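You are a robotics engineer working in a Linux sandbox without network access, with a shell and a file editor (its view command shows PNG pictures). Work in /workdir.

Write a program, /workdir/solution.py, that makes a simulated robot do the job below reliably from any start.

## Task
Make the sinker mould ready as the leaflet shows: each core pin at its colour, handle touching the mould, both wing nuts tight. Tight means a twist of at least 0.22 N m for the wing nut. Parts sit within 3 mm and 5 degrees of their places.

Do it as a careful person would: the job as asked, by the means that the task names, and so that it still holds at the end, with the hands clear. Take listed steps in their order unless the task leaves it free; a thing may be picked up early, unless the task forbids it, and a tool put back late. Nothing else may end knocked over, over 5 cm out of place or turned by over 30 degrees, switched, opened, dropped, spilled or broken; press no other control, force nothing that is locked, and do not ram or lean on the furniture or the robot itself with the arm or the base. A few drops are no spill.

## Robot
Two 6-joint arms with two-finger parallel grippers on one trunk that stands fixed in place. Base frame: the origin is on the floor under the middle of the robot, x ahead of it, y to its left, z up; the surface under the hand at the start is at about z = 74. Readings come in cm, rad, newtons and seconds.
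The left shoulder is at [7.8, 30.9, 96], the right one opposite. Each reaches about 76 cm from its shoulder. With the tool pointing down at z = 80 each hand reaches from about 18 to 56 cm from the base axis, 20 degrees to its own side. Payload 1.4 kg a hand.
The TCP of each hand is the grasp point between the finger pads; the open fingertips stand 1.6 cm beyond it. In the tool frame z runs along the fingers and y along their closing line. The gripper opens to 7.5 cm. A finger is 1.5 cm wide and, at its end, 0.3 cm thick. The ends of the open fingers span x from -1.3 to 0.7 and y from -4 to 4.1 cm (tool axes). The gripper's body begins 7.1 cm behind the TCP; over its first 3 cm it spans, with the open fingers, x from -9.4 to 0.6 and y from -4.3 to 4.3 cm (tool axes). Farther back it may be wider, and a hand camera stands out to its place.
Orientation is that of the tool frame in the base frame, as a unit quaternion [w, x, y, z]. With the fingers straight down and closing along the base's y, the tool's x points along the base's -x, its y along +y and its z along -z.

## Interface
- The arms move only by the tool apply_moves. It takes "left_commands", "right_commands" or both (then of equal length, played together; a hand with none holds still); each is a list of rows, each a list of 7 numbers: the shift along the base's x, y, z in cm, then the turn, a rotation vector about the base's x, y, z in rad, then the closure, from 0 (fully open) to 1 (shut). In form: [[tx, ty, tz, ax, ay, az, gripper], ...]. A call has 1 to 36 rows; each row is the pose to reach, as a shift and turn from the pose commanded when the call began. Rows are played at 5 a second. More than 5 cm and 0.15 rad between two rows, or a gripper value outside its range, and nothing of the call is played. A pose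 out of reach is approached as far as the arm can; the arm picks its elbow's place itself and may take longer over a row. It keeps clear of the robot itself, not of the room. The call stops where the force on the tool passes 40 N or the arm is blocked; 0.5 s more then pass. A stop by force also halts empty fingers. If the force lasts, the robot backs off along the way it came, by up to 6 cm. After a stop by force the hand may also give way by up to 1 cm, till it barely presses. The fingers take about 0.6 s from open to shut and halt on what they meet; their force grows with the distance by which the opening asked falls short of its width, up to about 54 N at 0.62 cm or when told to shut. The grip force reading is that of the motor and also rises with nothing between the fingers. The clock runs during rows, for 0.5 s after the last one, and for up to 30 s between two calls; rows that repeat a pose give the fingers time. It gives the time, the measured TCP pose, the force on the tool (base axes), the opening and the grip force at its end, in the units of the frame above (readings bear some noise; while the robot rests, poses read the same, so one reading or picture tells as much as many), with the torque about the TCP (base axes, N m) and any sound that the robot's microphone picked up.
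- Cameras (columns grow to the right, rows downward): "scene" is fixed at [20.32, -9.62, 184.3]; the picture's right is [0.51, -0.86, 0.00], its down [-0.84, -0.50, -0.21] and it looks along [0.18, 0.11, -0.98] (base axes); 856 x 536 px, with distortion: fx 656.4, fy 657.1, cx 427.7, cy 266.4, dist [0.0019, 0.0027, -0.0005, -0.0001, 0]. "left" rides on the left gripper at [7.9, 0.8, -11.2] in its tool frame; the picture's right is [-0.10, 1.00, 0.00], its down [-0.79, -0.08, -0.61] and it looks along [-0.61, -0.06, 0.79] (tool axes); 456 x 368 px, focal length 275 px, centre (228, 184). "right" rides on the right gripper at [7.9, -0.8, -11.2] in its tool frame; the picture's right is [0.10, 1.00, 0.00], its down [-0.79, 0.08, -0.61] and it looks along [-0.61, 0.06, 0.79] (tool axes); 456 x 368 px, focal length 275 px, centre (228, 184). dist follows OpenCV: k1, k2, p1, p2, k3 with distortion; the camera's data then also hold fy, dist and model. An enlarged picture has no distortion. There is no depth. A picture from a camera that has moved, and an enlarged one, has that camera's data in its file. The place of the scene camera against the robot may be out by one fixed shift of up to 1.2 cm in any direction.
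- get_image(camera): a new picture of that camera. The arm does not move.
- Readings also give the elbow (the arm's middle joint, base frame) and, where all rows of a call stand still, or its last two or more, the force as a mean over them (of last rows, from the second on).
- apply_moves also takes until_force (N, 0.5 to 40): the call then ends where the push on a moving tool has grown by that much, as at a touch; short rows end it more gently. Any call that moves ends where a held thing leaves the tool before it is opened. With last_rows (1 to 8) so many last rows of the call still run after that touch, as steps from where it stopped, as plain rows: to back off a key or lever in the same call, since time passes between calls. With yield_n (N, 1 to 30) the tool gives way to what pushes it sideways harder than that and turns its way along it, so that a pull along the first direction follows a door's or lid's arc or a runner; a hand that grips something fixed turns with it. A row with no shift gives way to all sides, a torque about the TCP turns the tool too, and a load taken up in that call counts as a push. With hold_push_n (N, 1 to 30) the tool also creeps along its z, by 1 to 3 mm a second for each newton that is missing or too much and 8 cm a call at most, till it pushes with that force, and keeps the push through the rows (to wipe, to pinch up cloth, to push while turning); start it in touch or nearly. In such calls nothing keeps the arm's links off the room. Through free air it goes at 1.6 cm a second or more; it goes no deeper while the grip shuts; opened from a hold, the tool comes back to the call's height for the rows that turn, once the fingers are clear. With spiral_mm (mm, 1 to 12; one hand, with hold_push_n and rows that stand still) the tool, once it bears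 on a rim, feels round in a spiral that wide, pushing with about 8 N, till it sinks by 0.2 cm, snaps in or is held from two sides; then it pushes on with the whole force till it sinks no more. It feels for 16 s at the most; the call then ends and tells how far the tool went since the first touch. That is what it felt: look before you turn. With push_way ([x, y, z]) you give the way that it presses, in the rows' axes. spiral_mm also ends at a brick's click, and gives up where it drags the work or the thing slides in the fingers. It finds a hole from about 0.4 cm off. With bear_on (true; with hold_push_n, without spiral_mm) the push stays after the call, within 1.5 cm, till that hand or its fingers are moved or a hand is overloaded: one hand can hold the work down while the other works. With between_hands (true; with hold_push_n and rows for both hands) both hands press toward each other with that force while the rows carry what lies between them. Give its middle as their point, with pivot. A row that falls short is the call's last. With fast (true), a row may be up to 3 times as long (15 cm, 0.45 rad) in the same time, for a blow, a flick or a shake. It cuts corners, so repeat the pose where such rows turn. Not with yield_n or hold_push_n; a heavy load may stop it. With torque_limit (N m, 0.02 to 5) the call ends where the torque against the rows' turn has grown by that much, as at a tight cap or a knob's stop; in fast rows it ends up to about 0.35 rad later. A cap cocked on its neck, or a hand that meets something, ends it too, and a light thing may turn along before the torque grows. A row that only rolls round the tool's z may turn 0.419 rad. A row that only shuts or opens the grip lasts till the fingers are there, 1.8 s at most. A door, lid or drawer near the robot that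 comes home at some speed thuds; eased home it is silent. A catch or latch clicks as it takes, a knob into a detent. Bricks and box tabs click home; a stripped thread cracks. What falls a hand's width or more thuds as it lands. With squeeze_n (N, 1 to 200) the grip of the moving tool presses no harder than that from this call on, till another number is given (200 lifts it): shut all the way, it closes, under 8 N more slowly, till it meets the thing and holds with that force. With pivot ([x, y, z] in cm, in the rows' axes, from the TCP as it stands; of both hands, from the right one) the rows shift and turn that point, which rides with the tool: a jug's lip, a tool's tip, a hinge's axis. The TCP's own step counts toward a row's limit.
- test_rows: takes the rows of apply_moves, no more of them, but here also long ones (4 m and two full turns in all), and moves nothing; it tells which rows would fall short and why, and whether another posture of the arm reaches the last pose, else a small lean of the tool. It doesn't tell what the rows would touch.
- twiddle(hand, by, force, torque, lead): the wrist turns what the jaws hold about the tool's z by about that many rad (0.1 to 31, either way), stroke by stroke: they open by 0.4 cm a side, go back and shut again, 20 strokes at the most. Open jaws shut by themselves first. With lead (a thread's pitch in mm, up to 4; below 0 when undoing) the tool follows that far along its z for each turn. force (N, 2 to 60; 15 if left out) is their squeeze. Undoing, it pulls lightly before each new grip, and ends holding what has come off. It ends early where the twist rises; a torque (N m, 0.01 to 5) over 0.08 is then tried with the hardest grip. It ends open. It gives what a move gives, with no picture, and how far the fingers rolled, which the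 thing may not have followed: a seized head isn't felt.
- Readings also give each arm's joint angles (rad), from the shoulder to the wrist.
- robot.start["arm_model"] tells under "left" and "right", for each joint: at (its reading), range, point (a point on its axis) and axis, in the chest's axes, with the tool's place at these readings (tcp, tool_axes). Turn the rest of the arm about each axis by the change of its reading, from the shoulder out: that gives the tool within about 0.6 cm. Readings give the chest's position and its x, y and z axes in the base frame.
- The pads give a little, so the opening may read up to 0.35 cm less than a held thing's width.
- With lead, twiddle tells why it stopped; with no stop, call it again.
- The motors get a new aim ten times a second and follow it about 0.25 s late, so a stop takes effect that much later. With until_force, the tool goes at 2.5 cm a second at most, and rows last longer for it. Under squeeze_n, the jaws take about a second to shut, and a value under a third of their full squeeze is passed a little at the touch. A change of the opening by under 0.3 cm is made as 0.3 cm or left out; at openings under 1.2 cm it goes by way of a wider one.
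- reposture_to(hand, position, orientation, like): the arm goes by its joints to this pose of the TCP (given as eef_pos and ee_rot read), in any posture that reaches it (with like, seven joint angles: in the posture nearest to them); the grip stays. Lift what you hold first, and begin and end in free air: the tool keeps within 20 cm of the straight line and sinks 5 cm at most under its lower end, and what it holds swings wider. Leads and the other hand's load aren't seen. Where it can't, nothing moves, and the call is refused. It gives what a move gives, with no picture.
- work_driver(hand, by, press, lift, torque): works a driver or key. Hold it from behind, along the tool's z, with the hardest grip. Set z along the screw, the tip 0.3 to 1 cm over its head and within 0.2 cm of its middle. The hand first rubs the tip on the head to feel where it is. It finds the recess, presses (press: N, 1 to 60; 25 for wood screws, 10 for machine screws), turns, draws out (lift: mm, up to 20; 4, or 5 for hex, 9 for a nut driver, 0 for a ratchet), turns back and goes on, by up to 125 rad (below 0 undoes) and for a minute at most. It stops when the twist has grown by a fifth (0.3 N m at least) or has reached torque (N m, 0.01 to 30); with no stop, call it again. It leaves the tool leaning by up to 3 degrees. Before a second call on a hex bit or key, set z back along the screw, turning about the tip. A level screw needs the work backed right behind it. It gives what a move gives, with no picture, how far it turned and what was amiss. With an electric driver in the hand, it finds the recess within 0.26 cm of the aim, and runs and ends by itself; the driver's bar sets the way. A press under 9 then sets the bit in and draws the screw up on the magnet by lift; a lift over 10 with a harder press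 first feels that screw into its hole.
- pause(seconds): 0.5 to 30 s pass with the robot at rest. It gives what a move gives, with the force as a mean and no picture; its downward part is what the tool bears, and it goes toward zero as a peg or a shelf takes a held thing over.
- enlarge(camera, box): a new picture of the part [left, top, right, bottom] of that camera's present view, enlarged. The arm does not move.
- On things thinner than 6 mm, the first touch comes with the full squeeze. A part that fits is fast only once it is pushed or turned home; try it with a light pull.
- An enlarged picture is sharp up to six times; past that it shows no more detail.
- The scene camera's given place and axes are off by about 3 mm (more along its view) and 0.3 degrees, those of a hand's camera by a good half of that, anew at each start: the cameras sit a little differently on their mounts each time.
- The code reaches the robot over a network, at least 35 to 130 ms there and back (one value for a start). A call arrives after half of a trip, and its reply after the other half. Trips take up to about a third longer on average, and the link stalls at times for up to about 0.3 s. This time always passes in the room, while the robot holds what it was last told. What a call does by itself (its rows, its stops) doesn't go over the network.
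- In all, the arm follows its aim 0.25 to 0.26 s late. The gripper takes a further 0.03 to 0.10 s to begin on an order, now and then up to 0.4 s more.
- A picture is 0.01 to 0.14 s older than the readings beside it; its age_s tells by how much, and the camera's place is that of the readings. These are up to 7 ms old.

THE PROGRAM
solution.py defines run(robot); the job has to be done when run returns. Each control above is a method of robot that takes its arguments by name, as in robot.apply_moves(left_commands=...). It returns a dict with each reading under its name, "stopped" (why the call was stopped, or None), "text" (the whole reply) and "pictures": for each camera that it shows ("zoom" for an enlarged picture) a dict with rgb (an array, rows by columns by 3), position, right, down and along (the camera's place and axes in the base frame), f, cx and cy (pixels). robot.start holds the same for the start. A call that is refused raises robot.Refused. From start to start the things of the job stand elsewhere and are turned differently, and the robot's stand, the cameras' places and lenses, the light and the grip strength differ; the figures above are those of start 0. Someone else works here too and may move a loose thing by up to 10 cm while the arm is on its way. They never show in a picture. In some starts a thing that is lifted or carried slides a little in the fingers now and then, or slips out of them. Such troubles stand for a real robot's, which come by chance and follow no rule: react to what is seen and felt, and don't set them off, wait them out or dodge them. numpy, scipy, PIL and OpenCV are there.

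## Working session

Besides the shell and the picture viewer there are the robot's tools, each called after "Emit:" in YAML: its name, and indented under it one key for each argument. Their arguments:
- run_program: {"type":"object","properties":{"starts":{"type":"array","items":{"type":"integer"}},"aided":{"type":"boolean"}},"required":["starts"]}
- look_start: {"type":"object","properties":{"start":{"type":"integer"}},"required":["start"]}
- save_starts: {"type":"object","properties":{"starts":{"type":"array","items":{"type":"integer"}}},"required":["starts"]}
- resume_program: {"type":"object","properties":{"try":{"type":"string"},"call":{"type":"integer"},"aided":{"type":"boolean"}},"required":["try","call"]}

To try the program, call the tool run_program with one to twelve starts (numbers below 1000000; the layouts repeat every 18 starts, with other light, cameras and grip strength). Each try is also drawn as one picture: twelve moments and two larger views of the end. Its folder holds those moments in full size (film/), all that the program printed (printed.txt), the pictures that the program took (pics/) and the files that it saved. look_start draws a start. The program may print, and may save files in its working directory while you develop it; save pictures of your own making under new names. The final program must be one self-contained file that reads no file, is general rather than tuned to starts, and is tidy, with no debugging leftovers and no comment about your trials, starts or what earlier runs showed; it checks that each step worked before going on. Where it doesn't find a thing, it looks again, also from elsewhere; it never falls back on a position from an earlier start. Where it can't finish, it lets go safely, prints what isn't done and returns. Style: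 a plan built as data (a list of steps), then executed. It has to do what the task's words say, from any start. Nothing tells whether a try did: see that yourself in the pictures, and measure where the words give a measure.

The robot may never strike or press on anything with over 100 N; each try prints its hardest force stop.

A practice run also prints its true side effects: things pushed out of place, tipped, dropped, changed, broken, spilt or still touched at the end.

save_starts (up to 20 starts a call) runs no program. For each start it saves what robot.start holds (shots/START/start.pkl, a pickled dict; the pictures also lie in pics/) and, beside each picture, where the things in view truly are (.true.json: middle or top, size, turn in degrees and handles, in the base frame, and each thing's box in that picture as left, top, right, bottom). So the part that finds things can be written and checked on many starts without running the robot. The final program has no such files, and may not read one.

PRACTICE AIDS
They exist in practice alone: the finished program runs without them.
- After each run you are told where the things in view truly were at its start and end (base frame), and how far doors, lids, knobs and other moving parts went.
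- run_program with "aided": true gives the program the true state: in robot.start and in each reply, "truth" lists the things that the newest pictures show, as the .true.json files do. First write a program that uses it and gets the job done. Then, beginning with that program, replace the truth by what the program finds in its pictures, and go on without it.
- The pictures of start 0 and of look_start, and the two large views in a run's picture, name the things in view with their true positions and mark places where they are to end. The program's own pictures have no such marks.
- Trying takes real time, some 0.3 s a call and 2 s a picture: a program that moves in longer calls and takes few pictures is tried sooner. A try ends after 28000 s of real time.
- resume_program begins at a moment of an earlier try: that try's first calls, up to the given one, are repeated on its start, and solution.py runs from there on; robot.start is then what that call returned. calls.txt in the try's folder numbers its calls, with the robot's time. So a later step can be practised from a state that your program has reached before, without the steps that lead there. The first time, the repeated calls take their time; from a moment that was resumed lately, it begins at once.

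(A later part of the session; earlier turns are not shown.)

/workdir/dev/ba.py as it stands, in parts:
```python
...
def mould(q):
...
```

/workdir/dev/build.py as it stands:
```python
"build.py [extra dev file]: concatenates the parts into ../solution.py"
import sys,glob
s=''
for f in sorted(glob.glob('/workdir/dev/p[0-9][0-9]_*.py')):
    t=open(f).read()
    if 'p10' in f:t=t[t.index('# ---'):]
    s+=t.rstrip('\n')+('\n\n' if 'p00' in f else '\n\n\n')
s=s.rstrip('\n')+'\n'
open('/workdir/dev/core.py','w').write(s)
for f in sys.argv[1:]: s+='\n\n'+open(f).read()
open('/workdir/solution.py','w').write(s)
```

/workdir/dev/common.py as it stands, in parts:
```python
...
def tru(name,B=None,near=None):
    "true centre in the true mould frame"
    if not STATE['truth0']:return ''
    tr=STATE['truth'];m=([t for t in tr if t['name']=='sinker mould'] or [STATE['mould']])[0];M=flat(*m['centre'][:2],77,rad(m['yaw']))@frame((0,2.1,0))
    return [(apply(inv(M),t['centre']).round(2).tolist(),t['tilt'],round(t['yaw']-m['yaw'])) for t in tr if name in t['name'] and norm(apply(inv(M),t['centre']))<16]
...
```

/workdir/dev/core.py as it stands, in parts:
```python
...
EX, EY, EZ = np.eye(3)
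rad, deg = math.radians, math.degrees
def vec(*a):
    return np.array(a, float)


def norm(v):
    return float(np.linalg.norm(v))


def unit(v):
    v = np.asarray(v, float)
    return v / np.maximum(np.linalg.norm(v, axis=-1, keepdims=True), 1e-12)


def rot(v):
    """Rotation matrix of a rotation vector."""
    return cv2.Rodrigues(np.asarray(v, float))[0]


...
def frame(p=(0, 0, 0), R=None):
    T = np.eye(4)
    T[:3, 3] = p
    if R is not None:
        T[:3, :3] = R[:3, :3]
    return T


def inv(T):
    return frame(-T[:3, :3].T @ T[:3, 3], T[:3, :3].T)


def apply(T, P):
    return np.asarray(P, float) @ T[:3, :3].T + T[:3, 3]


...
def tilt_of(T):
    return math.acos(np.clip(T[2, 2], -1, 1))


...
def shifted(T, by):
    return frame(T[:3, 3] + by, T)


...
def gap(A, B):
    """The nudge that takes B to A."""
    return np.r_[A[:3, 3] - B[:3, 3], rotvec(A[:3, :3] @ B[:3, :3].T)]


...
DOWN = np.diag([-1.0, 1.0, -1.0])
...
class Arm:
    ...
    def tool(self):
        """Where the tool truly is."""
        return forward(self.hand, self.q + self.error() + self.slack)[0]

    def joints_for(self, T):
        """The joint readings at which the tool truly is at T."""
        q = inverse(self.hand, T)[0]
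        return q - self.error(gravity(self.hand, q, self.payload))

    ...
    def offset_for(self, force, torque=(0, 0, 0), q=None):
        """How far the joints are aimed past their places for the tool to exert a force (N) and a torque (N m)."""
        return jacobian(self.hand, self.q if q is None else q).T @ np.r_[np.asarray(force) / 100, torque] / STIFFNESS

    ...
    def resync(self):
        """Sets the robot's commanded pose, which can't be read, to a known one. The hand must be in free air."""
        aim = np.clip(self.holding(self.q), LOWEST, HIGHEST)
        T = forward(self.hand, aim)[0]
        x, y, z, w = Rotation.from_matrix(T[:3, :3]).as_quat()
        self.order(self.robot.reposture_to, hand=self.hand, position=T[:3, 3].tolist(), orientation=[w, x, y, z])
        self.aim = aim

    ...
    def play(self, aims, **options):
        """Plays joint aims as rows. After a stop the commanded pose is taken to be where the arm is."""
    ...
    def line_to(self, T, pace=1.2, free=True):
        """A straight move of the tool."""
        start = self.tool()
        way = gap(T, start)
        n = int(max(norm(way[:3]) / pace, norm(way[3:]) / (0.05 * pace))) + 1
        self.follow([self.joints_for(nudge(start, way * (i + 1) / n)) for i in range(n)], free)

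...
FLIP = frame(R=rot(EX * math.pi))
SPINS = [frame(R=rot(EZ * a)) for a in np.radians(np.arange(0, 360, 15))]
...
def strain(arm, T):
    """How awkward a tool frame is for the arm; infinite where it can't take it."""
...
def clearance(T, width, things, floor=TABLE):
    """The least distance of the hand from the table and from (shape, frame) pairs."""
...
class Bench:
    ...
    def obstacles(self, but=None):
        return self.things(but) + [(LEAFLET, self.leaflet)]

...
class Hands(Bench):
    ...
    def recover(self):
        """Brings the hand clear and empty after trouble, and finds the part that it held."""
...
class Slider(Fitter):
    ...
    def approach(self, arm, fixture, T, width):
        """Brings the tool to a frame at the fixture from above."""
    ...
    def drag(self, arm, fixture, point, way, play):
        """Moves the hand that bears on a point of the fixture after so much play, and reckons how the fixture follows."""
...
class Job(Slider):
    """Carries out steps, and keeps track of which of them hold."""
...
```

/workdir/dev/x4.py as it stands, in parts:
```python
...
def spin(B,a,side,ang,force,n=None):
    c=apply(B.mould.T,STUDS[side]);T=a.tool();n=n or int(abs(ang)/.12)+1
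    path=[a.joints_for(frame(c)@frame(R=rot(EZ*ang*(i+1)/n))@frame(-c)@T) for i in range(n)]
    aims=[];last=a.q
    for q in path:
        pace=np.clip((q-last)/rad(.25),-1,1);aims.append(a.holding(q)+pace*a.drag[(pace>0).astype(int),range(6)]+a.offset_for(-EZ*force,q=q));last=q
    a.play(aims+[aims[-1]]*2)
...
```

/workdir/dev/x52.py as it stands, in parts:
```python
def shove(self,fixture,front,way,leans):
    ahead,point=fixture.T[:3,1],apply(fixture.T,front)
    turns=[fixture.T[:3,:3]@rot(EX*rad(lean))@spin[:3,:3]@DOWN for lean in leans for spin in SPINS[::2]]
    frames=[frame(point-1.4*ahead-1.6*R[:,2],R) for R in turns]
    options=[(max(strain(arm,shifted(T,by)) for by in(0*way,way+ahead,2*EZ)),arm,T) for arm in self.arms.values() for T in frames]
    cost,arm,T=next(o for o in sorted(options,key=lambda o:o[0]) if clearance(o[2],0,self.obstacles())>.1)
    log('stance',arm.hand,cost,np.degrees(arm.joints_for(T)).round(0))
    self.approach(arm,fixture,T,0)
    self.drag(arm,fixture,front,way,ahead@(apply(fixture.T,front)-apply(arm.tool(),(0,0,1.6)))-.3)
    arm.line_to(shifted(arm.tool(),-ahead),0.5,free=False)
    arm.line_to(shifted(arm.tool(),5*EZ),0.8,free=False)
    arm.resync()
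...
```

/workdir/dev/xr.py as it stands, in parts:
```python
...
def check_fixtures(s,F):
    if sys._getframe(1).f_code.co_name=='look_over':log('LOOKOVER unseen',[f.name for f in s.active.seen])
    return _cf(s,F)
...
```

```bash
cd /workdir/dev; grep -E "VARIANT|    F |pins|trouble|check_fix|drag|stance" ../runs/068_start571/log.txt | cut -c1-150; sed -i 's/SPINS\[::2\]/SPINS[::12]/' x52.py; python build.py xr.py x52.py
```

```text
[1516 0s] VARIANT plate 5
[1516 0s] stance left 0.020762564603075746 [-47.  53. -12. -48.   0.  11.]
[1523 4s]     F 0.0 tip [ 0.72 -0.01 74.39] lean 4 [-9.4  7.3  1.4]
[1524 5s]     F 1.4 tip [ 0.82  0.05 74.41] lean 3 [-13.    7.    1.4]
[1525 6s]     F 4.6 tip [ 0.96  0.13 74.44] lean 3 [-17.1   8.1   2.9]
[1526 6s]     F 7.8 tip [ 1.1   0.2  74.48] lean 3 [-17.5   4.4   2.5]
[1527 7s]     F 10.9 tip [ 1.16  0.37 74.44] lean 3 [-23.5   7.9   3.8]
[1528 8s]     F 14.3 tip [ 1.28  0.48 74.45] lean 4 [-26.7   7.8   2.3]
[1529 9s]     F 17.5 tip [ 4.09  1.04 74.63] lean 7 [-22.9   9.4   2.3]
[1530 10s] < drag left mould [-11.4   -7.8   -2.75] [3.   0.17 0.  ] play 1.0 lean 6 -> [ 48.04 -10.91] -93 F [ 2.7 -2.9 -0.9] 
[1535 12s] < check_fixtures [ 48.33 -10.91] -92.7 [([46.7, -11.9, 77.1], -94.0)] 
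[1535 12s] pins [(-7.48, -1.22), (-4.47, -1.21), (-1.47, -1.2), (1.54, -1.19), (4.55, -1.18), (7.55, -1.17)]
[1535 12s] VARIANT plate 5
[1535 13s] stance right 0.021916624406795215 [ 11.  36.  21. -62.  -2.  15.]
[1541 16s]     F 0.0 tip [ 0.72 -0.1  74.48] lean 4 [-8.3  0.3  2.5]
[1542 17s]     F 1.4 tip [ 0.85 -0.04 74.58] lean 3 [-13.3  -3.    4.9]
[1543 18s]     F 4.5 tip [ 0.98 -0.1  74.61] lean 3 [-17.6  -0.4   6.4]
[1544 19s]     F 7.7 tip [ 1.05 -0.02 74.63] lean 3 [-20.7  -4.6   5.7]
[1545 20s]     F 11.1 tip [ 1.15 -0.1  74.66] lean 3 [-23.4  -0.4   5.1]
[1546 21s]     F 14.4 tip [ 1.26 -0.07 74.68] lean 3 [-28.9  -5.3   5.4]
[1547 23s]     F 17.7 tip [ 9.32  1.05 75.75] lean 18 [-14.7  -0.6   3. ]
[1548 23s] < drag right mould [11.4  -7.8  -2.75] [5.49 0.31 0.  ] play 1.2 lean 18 -> [53.19 -8.48] -80 F [-1.3  0.3  0.1] 
[1553 26s] < check_fixtures [ 51.23 -10.8 ] -82.6 [([49.7, -12.2, 77.1], -84.0)] 
[1553 26s] pins [(-7.45, -1.22), (-4.53, -1.22), (-1.52, -1.24), (1.5, -1.25), (4.51, -1.27), (7.43, -1.27)]
[1553 26s] VARIANT block 18
[1553 26s] stance right 0.6016757397937665 [ 36.  47.  -1. -67. -12.  57.]
[1558 29s]     F 0.0 tip [ 0.01  0.09 75.58] lean 22 [-11.7  -6.1   4.3]
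[1559 30s]     F 3.4 tip [ 0.11  0.09 75.62] lean 22 [-17.1  -6.4   4.8]
[1560 31s]     F 6.7 tip [ 0.25  0.05 75.65] lean 22 [-20.4  -6.6   4.2]
[1561 32s]     F 9.9 tip [ 0.36 -0.   75.66] lean 22 [-22.2  -6.3   4.9]
[1562 34s]     F 13.2 tip [ 0.5  -0.05 75.7 ] lean 22 [-28.1  -7.9   5.5]
[1563 35s]     F 16.4 tip [ 4.09  0.69 76.11] lean 29 [-23.4  -6.   -1.5]
[1564 37s]     F 9.6 tip [ 3.84  0.58 76.07] lean 22 [-25.6  -7.4   5.2]
[1565 38s]     F 13.4 tip [ 3.97  0.57 76.11] lean 22 [-29.4  -8.1   4.7]
[1566 40s]     F 16.7 tip [ 8.47  1.14 76.56] lean 31 [-23.7  -5.4  -1.2]
[1567 41s] < drag right mould [-11.4  -2.8  -1.5] [5.49 0.31 0.  ] play 1.2 lean 31 -> [ 54.93 -10.56] -99 F [4.4 2.9 1. ] 
[1572 44s] < check_fixtures [ 55.59 -10.25] -99.3 [([54.1, -11.2, 77.1], -100.0)] 
[1572 44s] pins [(-7.47, -1.18), (-4.53, -1.17), (-1.47, -1.24), (1.47, -1.23), (4.43, -1.32), (7.49, -1.39)]
[1572 44s] VARIANT block 18
[1572 44s] stance right 0.30244672748962703 [ 17.  44.   5. -65.  -9. -34.]
[1576 47s]     F 0.0 tip [ 0.73  0.03 75.93] lean 17 [-11.1  -1.7   3.6]
[1577 48s]     F 1.3 tip [ 0.77  0.04 75.96] lean 16 [-16.4  -1.7   5.2]
[1578 49s]     F 4.7 tip [ 0.87  0.06 76.  ] lean 15 [-17.4  -1.5   7.3]
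[1579 50s]     F 8.0 tip [ 0.91  0.05 76.02] lean 15 [-22.6  -1.9   5.9]
[1580 51s]     F 11.5 tip [ 0.98  0.05 76.02] lean 16 [-23.3  -2.4   6.8]
[1581 52s]     F 14.9 tip [ 1.09  0.05 76.07] lean 16 [-30.9  -3.5   5.7]
[1582 54s]     F 18.2 tip [ 5.57 -0.13 76.41] lean 24 [-24.6  -4.2   2.8]
[1583 55s]     F 9.1 tip [ 5.3  -0.24 76.44] lean 16 [-26.   -4.3   4.5]
[1584 56s]     F 12.8 tip [ 5.38 -0.26 76.49] lean 16 [-28.4  -4.9   5.6]
[1585 58s]     F 16.1 tip [ 5.47 -0.24 76.5 ] lean 16 [-34.8  -6.8   5.3]
[1586 59s]     F 19.5 tip [10.25  0.15 76.81] lean 25 [-25.6  -5.5  -1.3]
[1587 60s] < drag right mould [11.4 -2.8 -1.5] [5.49 0.31 0.  ] play 1.2 lean 25 -> [60.39 -9.36] -81 F [-4.2 -0.8  0.9] 
[1592 63s] < check_fixtures [61.22 -9.98] -79.8 [([59.7, -11.7, 77.1], -81.0)] 
[1592 63s] pins [(-7.45, -1.22), (-4.41, -1.2), (-1.47, -1.16), (1.55, -1.23), (4.48, -1.29), (7.52, -1.27)]
[1592 63s] VARIANT plate 0
[1592 63s] stance right 0.9762471235456431 [ 42.  54.  -5. -75. -16. -61.]
[1597 66s]     F 0.0 tip [ 1.08 -0.01 74.17] lean 29 [-9.4 -6.4  2.8]
[1598 67s]     F 0.3 tip [ 1.24 -0.11 74.15] lean 27 [-11.6  -6.    6. ]
[1599 67s]     F 3.4 tip [ 1.37 -0.12 74.22] lean 27 [-18.4  -7.3   5.8]
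[1600 68s]     F 6.6 tip [ 1.47 -0.18 74.23] lean 27 [-18.7  -5.9   6.3]
[1601 69s]     F 9.9 tip [ 1.55 -0.2  74.26] lean 27 [-23.3  -8.3   6.3]
[1602 70s]     F 13.3 tip [ 1.63 -0.24 74.3 ] lean 27 [-29.1  -9.8   6.6]
[1603 71s]     F 16.6 tip [ 1.91 -0.28 74.42] lean 27 [-30.3  -8.5   5.8]
[1604 73s]     F 19.4 tip [12.34  0.38 81.38] lean 49 [-5.6 -3.4  0.4]
[1605 73s] < drag right mould [-11.4   -7.8   -2.75] [5.49 0.31 0.  ] play 1.1 lean 51 -> [ 68.54 -12.36] -99 F [ 3.1  1.3 -0.2] 
[1612 78s] < check_fixtures [ 68.54 -12.36] -99.0 [([61.9, -11.4, 77.1], -88.0)] 
[1612 78s] pins [(-7.47, -1.24), (-4.47, -1.24), (-1.47, -1.25), (1.53, -1.25), (4.53, -1.36), (7.53, -1.36)]
[1612 78s] VARIANT plate 0
[1612 78s] stance right 0.8730434770750031 [ 16.  52.  -2. -75. -12. -67.]
[1614 80s] trouble it is not where it was
[1642 102s] < check_fixtures [63.3 -9.8] -87.3 [([61.9, -11.4, 77.1], -88.0)] cpu 9
[1642 102s] pins [(-7.47, -1.24), (-4.47, -1.24), (-1.47, -1.25), (1.53, -1.25), (4.53, -1.36), (7.53, -1.36)]
```

Emit:
resume_program:
  try: "066_start571"
  call: 1516
  aided: true

```text
start 571: the program ran to its end; ended at 2348 s after 130 calls; force stops 0; side effects: none; picture: runs/069_start571/film.png
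truly, at the start (base frame, cm): sinker mould middle [61.6, -11.3, 77.1], turned -88.0 degrees; blue core pin middle [59.8, 21.9, 76.8], turned -89.0 degrees; red core pin middle [59.7, 25.5, 76.8], turned -89.0 degrees; yellow core pin middle [59.6, 29.1, 76.8], turned -89.0 degrees; red core pin middle [60.0, 11.1, 76.8], turned -89.0 degrees; blue core pin middle [59.8, 18.3, 76.8], turned -89.0 degrees; yellow core pin middle [59.9, 14.7, 76.8], turned -89.0 degrees; brass dowel middle [68.2, 24.3, 76.6], turned 91.0 degrees; brass dowel middle [47.3, 14.0, 75.4], turned -101.0 degrees; mould top middle [65.7, -42.8, 76.9], turned -91.0 degrees; thick washer middle [56.9, -32.6, 76.1], turned 89.0 degrees; thick washer middle [56.8, -37.6, 76.1], turned 89.0 degrees; wing nut middle [48.8, -41.7, 75.0], turned -166.0 degrees; wing nut middle [52.8, -55.3, 76.2], turned -88.0 degrees; clamp board middle [61.2, -42.7, 75.2], turned -91.0 degrees; pin board middle [61.1, 20.1, 75.5], turned -89.0 degrees
truly, at the end (base frame, cm): sinker mould middle [61.3, -11.2, 77.1], turned -104.0 degrees; blue core pin middle [63.8, -4.1, 77.0], turned -103.0 degrees; red core pin middle [63.1, -7.1, 77.0], turned -103.0 degrees; yellow core pin middle [62.4, -10.0, 77.0], turned -103.0 degrees; red core pin middle [61.8, -12.9, 77.0], turned -104.0 degrees; blue core pin middle [61.0, -15.8, 77.0], turned -104.0 degrees; yellow core pin middle [59.8, -18.6, 77.0], turned -105.0 degrees; brass dowel middle [62.5, -21.6, 76.8], turned 20.0 degrees; mould top middle [63.4, -11.7, 77.7], turned -104.0 degrees; thick washer middle [65.4, -0.6, 78.6], turned 110.0 degrees; thick washer middle [60.0, -22.7, 78.6], turned 90.0 degrees; wing nut middle [65.5, -0.5, 79.8], turned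 163.0 degrees; wing nut middle [60.0, -22.7, 79.8], turned -41.0 degrees; clamp board middle [60.3, -42.9, 75.2], turned -87.0 degrees
calls 1646 real 110 s cpu 7
[1646 110s] Not done: mould in its place
```

```bash
cd /workdir/dev; grep -E "VARIANT|    F |pins|trouble|check_fix|drag|stance" ../runs/069_start571/log.txt | cut -c1-150
```

```text
[1516 0s] VARIANT plate 5
[1516 0s] stance left 0.043029874610407734 [-50.  52.  -9. -50.   0.  39.]
[1523 4s]     F 0.0 tip [ 1.02 -0.   74.42] lean 4 [-8.7  6.9  1.6]
[1524 5s]     F 0.5 tip [ 1.1   0.08 74.44] lean 3 [-11.8   7.3   2.2]
[1525 6s]     F 3.8 tip [ 1.21  0.11 74.44] lean 3 [-16.5   6.7   3.6]
[1526 7s]     F 7.0 tip [ 1.35  0.2  74.49] lean 3 [-16.5   4.1   3.9]
[1527 7s]     F 10.2 tip [ 1.51  0.29 74.52] lean 3 [-21.8   6.8   3.9]
[1528 8s]     F 13.3 tip [ 1.63  0.39 74.55] lean 3 [-23.5   5.3   4.7]
[1529 9s]     F 16.5 tip [ 6.47  1.44 74.76] lean 10 [-18.9   9.5   0.7]
[1530 10s] < drag left mould [-11.4   -7.8   -2.75] [3.   0.17 0.  ] play 1.0 lean 10 -> [ 49.34 -10.99] -99 F [-1.7  1.6 -0.6] 
[1535 13s] < check_fixtures [ 49.63 -11.06] -97.4 [([48.0, -11.9, 77.1], -99.0)] 
[1535 13s] pins [(-7.54, -1.17), (-4.6, -1.21), (-1.47, -1.12), (1.49, -1.26), (4.41, -1.2), (7.44, -1.12)]
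[1535 13s] VARIANT plate 5
[1535 13s] stance right 0.13507261772448972 [ 21.  34.  26. -64.  -3. -60.]
[1542 17s]     F 0.0 tip [ 1.15  0.09 74.14] lean 4 [-7.8 -1.3  3. ]
[1543 18s]     F 0.1 tip [ 1.23  0.04 74.16] lean 2 [-10.8  -0.4   4.1]
[1544 18s]     F 3.3 tip [ 1.3   0.07 74.19] lean 3 [-12.7  -0.2   2.3]
[1545 19s]     F 6.7 tip [ 1.38  0.04 74.18] lean 3 [-18.7  -0.5   3.6]
[1546 20s]     F 10.1 tip [ 1.47  0.08 74.2 ] lean 3 [-22.5  -2.5   6.1]
[1547 21s]     F 13.4 tip [ 1.6   0.08 74.2 ] lean 3 [-26.6  -2.3   5.5]
[1548 21s]     F 16.6 tip [ 1.71  0.07 74.23] lean 3 [-28.7  -2.2   5.5]
[1549 23s] < drag right mould [11.4  -7.8  -2.75] [5.49 0.31 0.  ] play 1.1 lean 10 -> [ 52.54 -10.27] -89 F [-1.3  0.2 -0.3] 
[1554 26s] < check_fixtures [ 52.61 -10.51] -87.9 [([51.0, -11.7, 77.1], -89.0)] 
[1554 26s] pins [(-7.48, -1.17), (-4.48, -1.12), (-1.48, -1.17), (1.52, -1.23), (4.52, -1.28), (7.52, -1.23)]
[1554 26s] VARIANT block 18
[1554 26s] stance left 0.9155622692402771 [-46.  53.  -8. -71.  18.  48.]
[1561 30s]     F 0.0 tip [ 1.05  0.02 75.67] lean 29 [-8.4  8.3  2.8]
[1562 31s]     F 0.4 tip [ 1.16  0.35 75.31] lean 28 [-12.8   7.1   2.8]
[1563 32s]     F 3.6 tip [ 1.28  0.45 75.35] lean 28 [-17.6   9.    4. ]
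[1564 34s]     F 6.8 tip [ 1.38  0.52 75.4 ] lean 28 [-16.7   4.    4.2]
[1565 35s]     F 10.1 tip [ 1.48  0.59 75.41] lean 28 [-21.6   7.4   4.4]
[1566 36s]     F 13.4 tip [ 1.59  0.68 75.46] lean 28 [-24.7   5.5   5.8]
[1567 37s]     F 16.6 tip [ 4.65  1.17 75.92] lean 31 [-17.1   5.8   0.9]
[1568 38s]     F 11.2 tip [ 4.74  1.2  75.82] lean 28 [-25.2  10.1   4.9]
[1569 39s]     F 14.3 tip [ 4.89  1.27 75.86] lean 28 [-25.8   6.9   5.5]
[1570 40s]     F 17.4 tip [ 8.59  1.72 76.25] lean 33 [-20.2   8.8   1. ]
[1571 41s] < drag left mould [-11.4  -2.8  -1.5] [5.49 0.31 0.  ] play 1.1 lean 32 -> [56.32 -9.28] -106 F [ 1.7 -2.6 -1.3] 
[1576 45s] < check_fixtures [ 56.68 -10.33] -103.5 [([55.2, -11.1, 77.1], -105.0)] 
[1576 45s] pins [(-7.46, -1.3), (-4.48, -1.23), (-1.47, -1.25), (1.51, -1.18), (4.52, -1.2), (7.53, -1.22)]
[1576 45s] VARIANT block 18
[1576 45s] stance right 0.3902789325610902 [ 20.  44.   6. -66. -10. -57.]
[1583 49s]     F 0.0 tip [ 1.12  0.05 75.52] lean 18 [-9.9 -1.5  1.2]
[1584 50s]     F 0.2 tip [ 1.33 -0.04 75.32] lean 16 [-12.3  -1.7   2.4]
[1585 51s]     F 3.1 tip [ 1.46  0.01 75.29] lean 16 [-13.1  -2.7   3.7]
[1586 52s]     F 6.2 tip [ 1.47 -0.05 75.29] lean 16 [-16.2  -1.1   2.1]
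[1587 53s]     F 9.8 tip [ 1.58 -0.   75.34] lean 16 [-21.8  -3.2   3.7]
[1588 54s]     F 13.1 tip [ 1.68  0.01 75.37] lean 16 [-25.8  -3.    3.9]
[1589 55s]     F 16.4 tip [ 1.85  0.05 75.4 ] lean 16 [-31.   -5.3   4.2]
[1590 57s]     F 19.5 tip [ 4.56  0.58 76.08] lean 21 [-25.5  -4.4   0.5]
[1591 58s]     F 15.3 tip [ 4.64  0.5  75.98] lean 16 [-31.4  -5.    5. ]
[1592 59s]     F 18.3 tip [ 6.13  0.55 76.09] lean 18 [-29.7  -4.    4.4]
[1593 60s]     F 17.6 tip [ 7.08  0.62 76.2 ] lean 19 [-30.9  -6.2   2.8]
[1594 61s] < drag right mould [11.4 -2.8 -1.5] [5.49 0.31 0.  ] play 1.1 lean 19 -> [60.07 -9.09] -92 F [-1.4  0.2  1.1] 
[1599 65s] < check_fixtures [ 60.12 -10.04] -92.6 [([58.6, -11.3, 77.1], -94.0)] 
[1599 65s] pins [(-7.48, -1.22), (-4.57, -1.22), (-1.47, -1.2), (1.44, -1.2), (4.45, -1.29), (7.49, -1.68)]
[1599 65s] VARIANT plate 0
[1599 65s] stance left 1.0981921650281479 [-43.  55.  -7. -79.  17.  57.]
[1607 70s]     F 0.0 tip [ 1.07  0.23 74.08] lean 31 [-8.3  6.6  2.6]
[1608 71s]     F 0.4 tip [ 1.25  0.29 74.03] lean 30 [-9.4  5.2  5.2]
[1609 72s]     F 3.3 tip [ 1.35  0.38 74.07] lean 30 [-17.4   8.    6. ]
[1610 74s]     F 6.5 tip [ 1.44  0.47 74.12] lean 29 [-18.4   5.8   5.7]
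[1611 75s]     F 9.9 tip [ 1.53  0.54 74.16] lean 30 [-24.9   8.4   7.7]
[1612 76s]     F 13.2 tip [ 1.67  0.63 74.23] lean 30 [-28.4   8.8   7. ]
[1613 77s]     F 16.3 tip [ 2.78  1.03 74.5 ] lean 31 [-26.7   7.8   4.3]
[1614 79s]     F 16.6 tip [ 4.33  1.35 74.57] lean 32 [-25.7   8.7   4.4]
[1615 80s]     F 15.6 tip [ 6.51  2.67 74.68] lean 32 [-22.    9.    3.2]
[1616 81s] < drag left mould [-11.4   -7.8   -2.75] [5.49 0.31 0.  ] play 1.2 lean 31 -> [62.34 -8.82] -106 F [-1.9  0.7  0.5] 
[1621 85s] < check_fixtures [ 62.74 -10.33] -102.6 [([61.3, -11.2, 77.1], -104.0)] 
[1621 85s] pins [(-7.49, -1.39), (-4.41, -1.35), (-1.43, -1.32), (1.53, -1.2), (4.54, -1.28), (7.52, -1.67)]
[1621 85s] VARIANT plate 0
[1621 85s] stance right 0.34398052978128973 [ 19.  50.  -2. -60.  -9. -58.]
[1628 91s]     F 0.0 tip [ 1.24  0.16 74.68] lean 14 [-11.5  -2.    3.9]
[1629 92s]     F -0.1 tip [ 1.75  0.09 74.74] lean 13 [-9.7 -1.5  1.9]
[1630 93s]     F 1.8 tip [ 3.67  0.12 74.83] lean 16 [-12.2  -2.5   3.4]
[1631 94s]     F -0.1 tip [ 3.61  0.02 74.82] lean 12 [-15.2  -4.5   4.8]
[1632 95s]     F 3.4 tip [ 4.03 -0.   74.91] lean 13 [-19.6  -4.8   4.9]
[1633 97s]     F 5.8 tip [ 4.26 -0.08 74.98] lean 13 [-22.5  -4.8   6.4]
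[1634 98s]     F 8.7 tip [ 6.37  0.2  75.55] lean 16 [-22.2  -6.9   3.9]
[1635 98s] < drag right mould [11.4  -7.8  -2.75] [5.49 0.31 0.  ] play 1.0 lean 16 -> [66.47 -8.93] -95 F [-2.2 -0.8  0.2] 
[1644 108s] < check_fixtures [ 62.76 -10.27] -102.6 [([61.3, -11.2, 77.1], -104.0)] 
[1644 108s] pins [(-7.49, -1.39), (-4.41, -1.35), (-1.43, -1.32), (1.53, -1.2), (4.54, -1.28), (7.54, -1.77)]
```

```bash
cd /workdir/dev; cat > x53.py <<'E'
def shove(self,fixture,front,way,leans):
    ahead,point=fixture.T[:3,1],apply(fixture.T,front)
    way=norm(way)*(ahead+.12*np.sign(front[0])*fixture.T[:3,0])
    turns=[fixture.T[:3,:3]@rot(EX*rad(lean))@spin[:3,:3]@DOWN for lean in leans for spin in SPINS[::12]]
    frames=[frame(point-1.4*ahead-1.6*R[:,2]+.4*R[:,0],R) for R in turns]
    options=[(max(strain(arm,shifted(T,by)) for by in(0*way,way+ahead,2*EZ)),arm,T) for arm in self.arms.values() for T in frames]
    cost,arm,T=next(o for o in sorted(options,key=lambda o:o[0]) if clearance(o[2],0,self.obstacles())>.1)
    log('stance',arm.hand,cost,np.degrees(arm.joints_for(T)).round(0),(inv(fixture.T)@T)[:3,0])
    self.approach(arm,fixture,T,0)
    self.drag(arm,fixture,front,way,ahead@(apply(fixture.T,front)-apply(arm.tool(),(0,0,1.6)))-.3)
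    STATE['tip']=apply(arm.tool(),(0,0,1.6))
    arm.line_to(shifted(arm.tool(),-ahead),0.5,free=False)
    arm.line_to(shifted(arm.tool(),5*EZ),0.8,free=False)
    arm.resync()
def make_haul(inc,dither):
  def haul(self,way):
    start,ahead,force,gone=self.tool(),unit(way),0.0,0.0
    for _ in range(40):
        if gone>norm(way)-0.4 or force>28:break
        goal=min(gone+.8,norm(way))
        q=self.joints_for(shifted(start,goal*ahead))
        aim=q+self.offset_for(force*ahead,q=q)+np.clip((q-self.q)/rad(0.25),-1,1)*self.drag.mean(0)
        rows=[self.aim+(aim-self.aim)*t for t in(0.35,0.7,1,1)]
        if dither and force>6:rows=rows[:3]+[aim+self.offset_for(dither*k*ahead,q=q) for k in(1,-1,1,-1,1,-1,1,-1,0)]
        self.play(rows)
        was,gone=gone,ahead@gap(self.tool(),start)[:3]
        log(f'    F {force:.1f} step {gone-was:.2f} tip',apply(self.tool(),(0,0,1.6))-apply(start,(0,0,1.6))*(1,1,0),f'lean {deg(tilt_of(self.tool()@FLIP)):.0f}',self.force)
        force+=np.clip(4*(goal-gone),-1.5*inc,inc if force>8 else 3)
    self.play([(self.aim+self.q)/2,self.q])
  return haul
def carry_out(s,plan):
    s.plan=plan;goal=s.origins['mould']
    for i,(inc,dither) in enumerate([(.8,0),(.8,0),(1.2,3),(1.2,3),(1.2,6),(1.2,6)]):
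        log('VARIANT',inc,dither);Arm.haul=make_haul(inc,dither)
        try:shove(s,s.mould,vec(11.3*(-1)**(i+1),-2.8,-1.5),goal[:3,1]*(3 if i==0 else 5),range(18,45,3))
        except Trouble as e:log('trouble',e);s.recover()
        s.check_fixtures([s.mould]);log('pins',sorted((t[0][0],t[0][1]) for t in tru('pin')),apply(inv(s.mould.T),STATE['tip']))
Job.carry_out=carry_out
E
python build.py xr.py x53.py
```

```text
(no output)
```

Emit:
resume_program:
  try: "066_start571"
  call: 1516
  aided: true

```text
start 571: the program ran to its end; ended at 2462 s after 166 calls; force stops 0; side effects: none; picture: runs/070_start571/film.png
truly, at the start (base frame, cm): sinker mould middle [61.6, -11.3, 77.1], turned -88.0 degrees; blue core pin middle [59.8, 21.9, 76.8], turned -89.0 degrees; red core pin middle [59.7, 25.5, 76.8], turned -89.0 degrees; yellow core pin middle [59.6, 29.1, 76.8], turned -89.0 degrees; red core pin middle [60.0, 11.1, 76.8], turned -89.0 degrees; blue core pin middle [59.8, 18.3, 76.8], turned -89.0 degrees; yellow core pin middle [59.9, 14.7, 76.8], turned -89.0 degrees; brass dowel middle [68.2, 24.3, 76.6], turned 91.0 degrees; brass dowel middle [47.3, 14.0, 75.4], turned -101.0 degrees; mould top middle [65.7, -42.8, 76.9], turned -91.0 degrees; thick washer middle [56.9, -32.6, 76.1], turned 89.0 degrees; thick washer middle [56.8, -37.6, 76.1], turned 89.0 degrees; wing nut middle [48.8, -41.7, 75.0], turned -166.0 degrees; wing nut middle [52.8, -55.3, 76.2], turned -88.0 degrees; clamp board middle [61.2, -42.7, 75.2], turned -91.0 degrees; pin board middle [61.1, 20.1, 75.5], turned -89.0 degrees
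truly, at the end (base frame, cm): sinker mould middle [60.2, -12.5, 77.1], turned -89.0 degrees; blue core pin middle [61.0, -5.0, 77.0], turned -89.0 degrees; red core pin middle [61.1, -8.0, 77.0], turned -89.0 degrees; yellow core pin middle [61.1, -11.0, 77.0], turned -89.0 degrees; red core pin middle [61.1, -14.0, 77.0], turned -90.0 degrees; blue core pin middle [61.1, -17.0, 77.0], turned -90.0 degrees; yellow core pin middle [61.1, -20.0, 77.0], turned -90.0 degrees; brass dowel middle [64.0, -22.2, 76.8], turned 34.0 degrees; mould top middle [62.4, -12.5, 77.7], turned -89.0 degrees; thick washer middle [61.6, -1.1, 78.6], turned 124.0 degrees; thick washer middle [61.8, -23.9, 78.6], turned 104.0 degrees; wing nut middle [61.6, -1.1, 79.8], turned 178.0 degrees; wing nut middle [61.9, -23.9, 79.8], turned -26.0 degrees; clamp board middle [60.3, -42.9, 75.2], turned -87.0 degrees
calls 1682 real 204 s cpu 6
[1682 204s] Not done: mould in its place
```

```bash
cd /workdir/dev; grep -E "VARIANT|    F |pins|trouble|check_fix|drag|stance" ../runs/070_start571/log.txt | cut -c1-150 | awk '!/    F/ || $4+0>7 || $5+0>7'
```

```text
[1516 0s] VARIANT 0.8 0
[1516 0s] stance left 0.3293902124620667 [-49.  50.  -6. -59.  10.  41.] [-1. -0.  0.]
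[1527 8s]     F 7.3 step 0.15 tip [ 1.38  0.76 75.63] lean 16 [-16.8   6.1   3. ]
[1528 10s]     F 9.9 step 0.10 tip [ 1.46  0.85 75.67] lean 16 [-20.5   6.    4.1]
[1529 11s]     F 10.7 step 0.07 tip [ 1.51  0.92 75.69] lean 16 [-22.7   6.5   3.5]
[1530 12s]     F 11.5 step 0.06 tip [ 1.57  0.94 75.68] lean 16 [-21.4   4.    4.2]
[1531 14s]     F 12.3 step 0.04 tip [ 1.61  0.97 75.69] lean 16 [-22.1   3.6   3.8]
[1532 15s]     F 13.1 step 0.02 tip [ 1.62  0.99 75.69] lean 16 [-24.7   7.3   2.9]
[1533 16s]     F 13.9 step 0.08 tip [ 1.7   0.99 75.71] lean 16 [-21.8   2.8   4.1]
[1534 17s]     F 14.7 step 0.48 tip [ 2.15  1.22 75.77] lean 16 [-23.6   5.8   3.2]
[1535 19s]     F 15.5 step 0.53 tip [ 2.67  1.3  75.78] lean 17 [-25.1   7.7   2.9]
[1536 20s]     F 16.3 step 3.25 tip [ 5.94  2.02 76.08] lean 20 [-16.5   6.3   1.3]
[1537 21s] < drag left mould [-11.3  -2.8  -1.5] [2.97 0.53 0.  ] play 1.0 lean 20 -> [48.87 -9.58] -99 F [ 1.7 -0.9 -0.3] 
[1542 25s] < check_fixtures [ 49.16 -10.45] -96.8 [([47.6, -11.3, 77.1], -98.0)] 
[1542 25s] pins [(-7.49, -1.23), (-4.47, -1.21), (-1.44, -1.19), (1.5, -1.28), (4.53, -1.26), (7.55, -1.24)] [-12.85  -3.11  -1.02]
[1542 25s] VARIANT 0.8 0
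[1542 25s] stance right 0.4265898369962695 [ 21.  32.  28. -77.  -9. -62.] [ 1. -0. -0.]
[1553 34s]     F 7.3 step 0.10 tip [ 1.34 -0.64 75.19] lean 17 [-16.1  -0.6   2.3]
[1554 35s]     F 10.1 step 0.07 tip [ 1.4  -0.67 75.22] lean 17 [-21.3  -0.2   2.8]
[1555 37s]     F 10.9 step 0.04 tip [ 1.43 -0.69 75.22] lean 17 [-22.1   0.9   4.3]
[1556 38s]     F 11.7 step 0.02 tip [ 1.45 -0.71 75.22] lean 17 [-21.7   1.3   3.8]
[1557 40s]     F 12.5 step 0.04 tip [ 1.49 -0.72 75.24] lean 17 [-24.2   0.2   2.4]
[1558 41s]     F 13.3 step 0.03 tip [ 1.52 -0.73 75.25] lean 17 [-22.6   1.4   3.3]
[1559 42s]     F 14.1 step 0.03 tip [ 1.54 -0.74 75.25] lean 17 [-23.4   1.4   3.8]
[1560 43s]     F 14.9 step 0.06 tip [ 1.6  -0.78 75.27] lean 17 [-25.3   1.4   3. ]
[1561 45s]     F 15.7 step 0.06 tip [ 1.66 -0.8  75.28] lean 17 [-26.5   1.6   3.8]
[1562 46s]     F 16.5 step 0.14 tip [ 1.8  -0.81 75.33] lean 17 [-24.9   1.    4.3]
[1563 48s]     F 17.3 step 1.00 tip [ 2.82 -1.   75.45] lean 19 [-21.8   0.7   3.4]
[1564 49s]     F 16.5 step 1.47 tip [ 4.26 -1.42 75.66] lean 19 [-23.3  -0.7   1.8]
[1565 50s]     F 15.3 step 0.15 tip [ 4.31 -1.53 75.63] lean 17 [-27.3   1.4   4.2]
[1566 51s]     F 16.1 step 0.06 tip [ 4.38 -1.5  75.62] lean 17 [-27.2  -0.9   5.7]
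[1567 52s]     F 16.9 step 0.33 tip [ 4.71 -1.59 75.56] lean 17 [-27.   -0.4   5. ]
[1568 54s]     F 17.7 step 1.21 tip [ 5.96 -1.78 75.77] lean 19 [-24.4  -0.8   3.4]
[1569 55s] < drag right mould [11.3 -2.8 -1.5] [ 4.89 -1.19  0.  ] play 1.0 lean 18 -> [ 51.47 -11.5 ] -85 F [-4.   0.5  0.1] 
[1574 59s] < check_fixtures [ 51.65 -10.8 ] -86.9 [([50.1, -12.0, 77.1], -88.0)] 
[1574 59s] pins [(-7.47, -1.24), (-4.47, -1.24), (-1.47, -1.25), (1.53, -1.25), (4.53, -1.36), (7.53, -1.36)] [12.42 -3.09 -1.38]
[1574 59s] VARIANT 1.2 3
[1574 59s] stance left 0.6658964148629316 [-46.  54. -13. -62.  14.  46.] [-1. -0.  0.]
[1586 72s]     F 9.6 step 0.05 tip [ 1.5   0.86 75.38] lean 22 [-17.8   3.9   3.1]
[1587 74s]     F 10.8 step 0.09 tip [ 1.58  0.87 75.44] lean 22 [-21.    6.1   2.8]
[1588 77s]     F 12.0 step 0.08 tip [ 1.66  0.89 75.49] lean 22 [-13.2  -3.4   3.1]
[1589 79s]     F 13.2 step 0.03 tip [ 1.68  0.93 75.49] lean 22 [-19.7   2.1   3.5]
[1590 81s]     F 14.4 step 0.08 tip [ 1.75  1.07 75.46] lean 22 [-24.3   4.6   2.7]
[1591 83s]     F 15.6 step 0.36 tip [ 2.12  1.06 75.53] lean 22 [-18.7   0.1   3.1]
[1592 85s]     F 16.8 step 1.21 tip [ 3.32  1.4  75.64] lean 23 [-19.1   2.1   1.8]
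[1593 87s]     F 15.1 step 0.59 tip [ 3.87  1.57 75.67] lean 23 [-20.1   3.7   3.3]
[1594 90s]     F 16.0 step 1.09 tip [ 4.93  1.88 75.72] lean 23 [-26.3   8.5   3.2]
[1595 92s]     F 14.8 step 0.58 tip [ 5.47  2.03 75.71] lean 22 [-23.    4.    4.3]
[1596 94s]     F 15.7 step 0.10 tip [ 5.58  2.   75.7 ] lean 22 [-15.5   0.6   5.2]
[1597 95s] < drag left mould [-11.3  -2.8  -1.5] [4.96 0.87 0.  ] play 1.2 lean 21 -> [53.7  -9.59] -97 F [ 3.9 -3.7 -0.3] 
[1602 98s] < check_fixtures [ 53.8  -10.58] -95.3 [([52.2, -11.6, 77.1], -96.0)] 
[1602 98s] pins [(-7.54, -1.18), (-4.52, -1.17), (-1.51, -1.15), (1.51, -1.14), (4.53, -1.22), (7.45, -1.22)] [-13.    -3.03  -1.38]
[1602 98s] VARIANT 1.2 3
[1602 98s] stance right 0.45279665694155763 [ 18.  39.  16. -72.  -8. -67.] [ 1. -0. -0.]
[1613 107s]     F 7.3 step 0.11 tip [ 1.37 -0.46 75.43] lean 17 [-19.5   0.6   4. ]
[1614 109s]     F 10.1 step 0.07 tip [ 1.44 -0.46 75.48] lean 17 [-16.9   1.3   1.5]
[1615 111s]     F 11.3 step 0.05 tip [ 1.48 -0.48 75.49] lean 17 [-21.8   1.    2.5]
[1616 113s]     F 12.5 step 0.05 tip [ 1.53 -0.49 75.52] lean 17 [-19.1   1.8   2.5]
[1617 116s]     F 13.7 step 0.04 tip [ 1.57 -0.5  75.51] lean 17 [-22.4   1.4   4.3]
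[1618 118s]     F 14.9 step 0.13 tip [ 1.7  -0.52 75.54] lean 17 [-25.    0.1   3.4]
[1619 121s]     F 16.1 step 0.97 tip [ 2.68 -0.79 75.78] lean 19 [-25.    0.5   0.7]
[1620 123s]     F 15.4 step 0.64 tip [ 3.27 -0.99 75.85] lean 18 [-24.9   0.3   3.7]
[1621 126s]     F 16.1 step 2.29 tip [ 5.59 -1.47 76.27] lean 21 [-22.8  -0.4   2.2]
[1622 126s] < drag right mould [11.3 -2.8 -1.5] [ 4.92 -1.06  0.  ] play 1.0 lean 21 -> [ 55.96 -11.42] -85 F [-4.5 -0.5  1.6] 
[1627 130s] < check_fixtures [ 56.17 -10.89] -86.0 [([54.6, -12.3, 77.1], -87.0)] 
[1627 130s] pins [(-7.46, -1.21), (-4.46, -1.17), (-1.46, -1.22), (1.55, -1.18), (4.45, -1.23), (7.45, -1.29)] [12.26 -3.12 -0.87]
[1627 130s] VARIANT 1.2 6
[1627 130s] stance left 1.3403996617254148 [-45.  57. -12. -74.  23.  49.] [-1.  0.  0.]
[1640 142s]     F 9.6 step 0.08 tip [ 1.5   0.97 75.16] lean 33 [-23.    8.3   3.1]
[1641 144s]     F 10.8 step 0.06 tip [ 1.56  0.99 75.17] lean 33 [-19.7   2.9   3.1]
[1642 146s]     F 12.0 step 0.09 tip [ 1.63  1.04 75.19] lean 33 [-12.   -4.8   3.1]
[1643 149s]     F 13.2 step 0.36 tip [ 1.97  1.19 75.27] lean 33 [-23.7   7.6   3.5]
[1644 151s]     F 14.4 step 0.78 tip [ 2.74  1.4  75.42] lean 34 [-24.9   7.9   3. ]
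[1645 154s]     F 14.5 step 0.54 tip [ 3.26  1.53 75.56] lean 33 [-22.7   6.4   4.1]
[1646 156s]     F 15.5 step 1.64 tip [ 4.86  2.01 75.71] lean 34 [-20.2   3.2   2.5]
[1647 158s]     F 13.7 step 0.42 tip [ 5.23  2.19 75.57] lean 33 [-20.4   4.    3. ]
[1648 161s]     F 14.9 step 1.82 tip [ 7.08  2.49 75.75] lean 35 [-20.7   7.6   1.9]
[1649 162s] < drag left mould [-11.3  -2.8  -1.5] [4.95 0.95 0.  ] play 1.2 lean 35 -> [59.01 -9.16] -101 F [ 6.4 -6.4 -1.3] 
[1654 165s] < check_fixtures [ 59.28 -10.7 ] -98.1 [([57.7, -11.7, 77.1], -99.0)] 
[1654 165s] pins [(-7.52, -1.27), (-4.5, -1.19), (-1.57, -1.13), (1.47, -1.16), (4.51, -1.18), (7.45, -1.22)] [-13.36  -3.17  -1.53]
[1654 165s] VARIANT 1.2 6
[1654 165s] stance right 0.44275622965710115 [ 16.  48.  -1. -64.  -8. -66.] [ 1. -0. -0.]
[1665 175s]     F 7.1 step 0.12 tip [ 1.39 -0.62 75.35] lean 17 [-15.9   0.2   1.6]
[1666 178s]     F 9.8 step 0.05 tip [ 1.43 -0.65 75.28] lean 17 [-22.9  -1.1   4.2]
[1667 180s]     F 11.0 step 0.08 tip [ 1.49 -0.68 75.31] lean 16 [-25.5  -0.2   3.6]
[1668 183s]     F 12.2 step 0.11 tip [ 1.6  -0.71 75.38] lean 16 [-16.1   3.4   0.4]
[1669 185s]     F 13.4 step 0.04 tip [ 1.65 -0.7  75.37] lean 16 [-21.1   0.5   3. ]
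[1670 188s]     F 14.6 step 0.25 tip [ 1.87 -0.83 75.45] lean 17 [-27.4   1.5   3.5]
[1671 190s]     F 15.8 step 1.37 tip [ 3.27 -1.2  75.63] lean 19 [-23.6  -0.3   3.3]
[1672 192s]     F 14.0 step 0.76 tip [ 3.92 -1.52 75.74] lean 17 [-13.7   4.3   2.6]
[1673 195s]     F 14.2 step 0.52 tip [ 4.41 -1.68 75.77] lean 17 [-28.9  -0.3   4.1]
[1674 198s]     F 15.3 step 1.46 tip [ 5.93 -1.93 75.94] lean 19 [-26.8  -2.2   3. ]
[1675 199s] < drag right mould [11.3 -2.8 -1.5] [ 4.87 -1.29  0.  ] play 1.1 lean 19 -> [ 61.58 -11.76] -87 F [-4.  -0.6  0.3] 
[1680 203s] < check_fixtures [ 61.81 -11.05] -88.2 [([60.2, -12.5, 77.1], -89.0)] 
[1680 203s] pins [(-7.48, -1.17), (-4.48, -1.12), (-1.48, -1.17), (1.52, -1.23), (4.52, -1.28), (7.51, -1.33)] [12.48 -3.1  -1.15]
```

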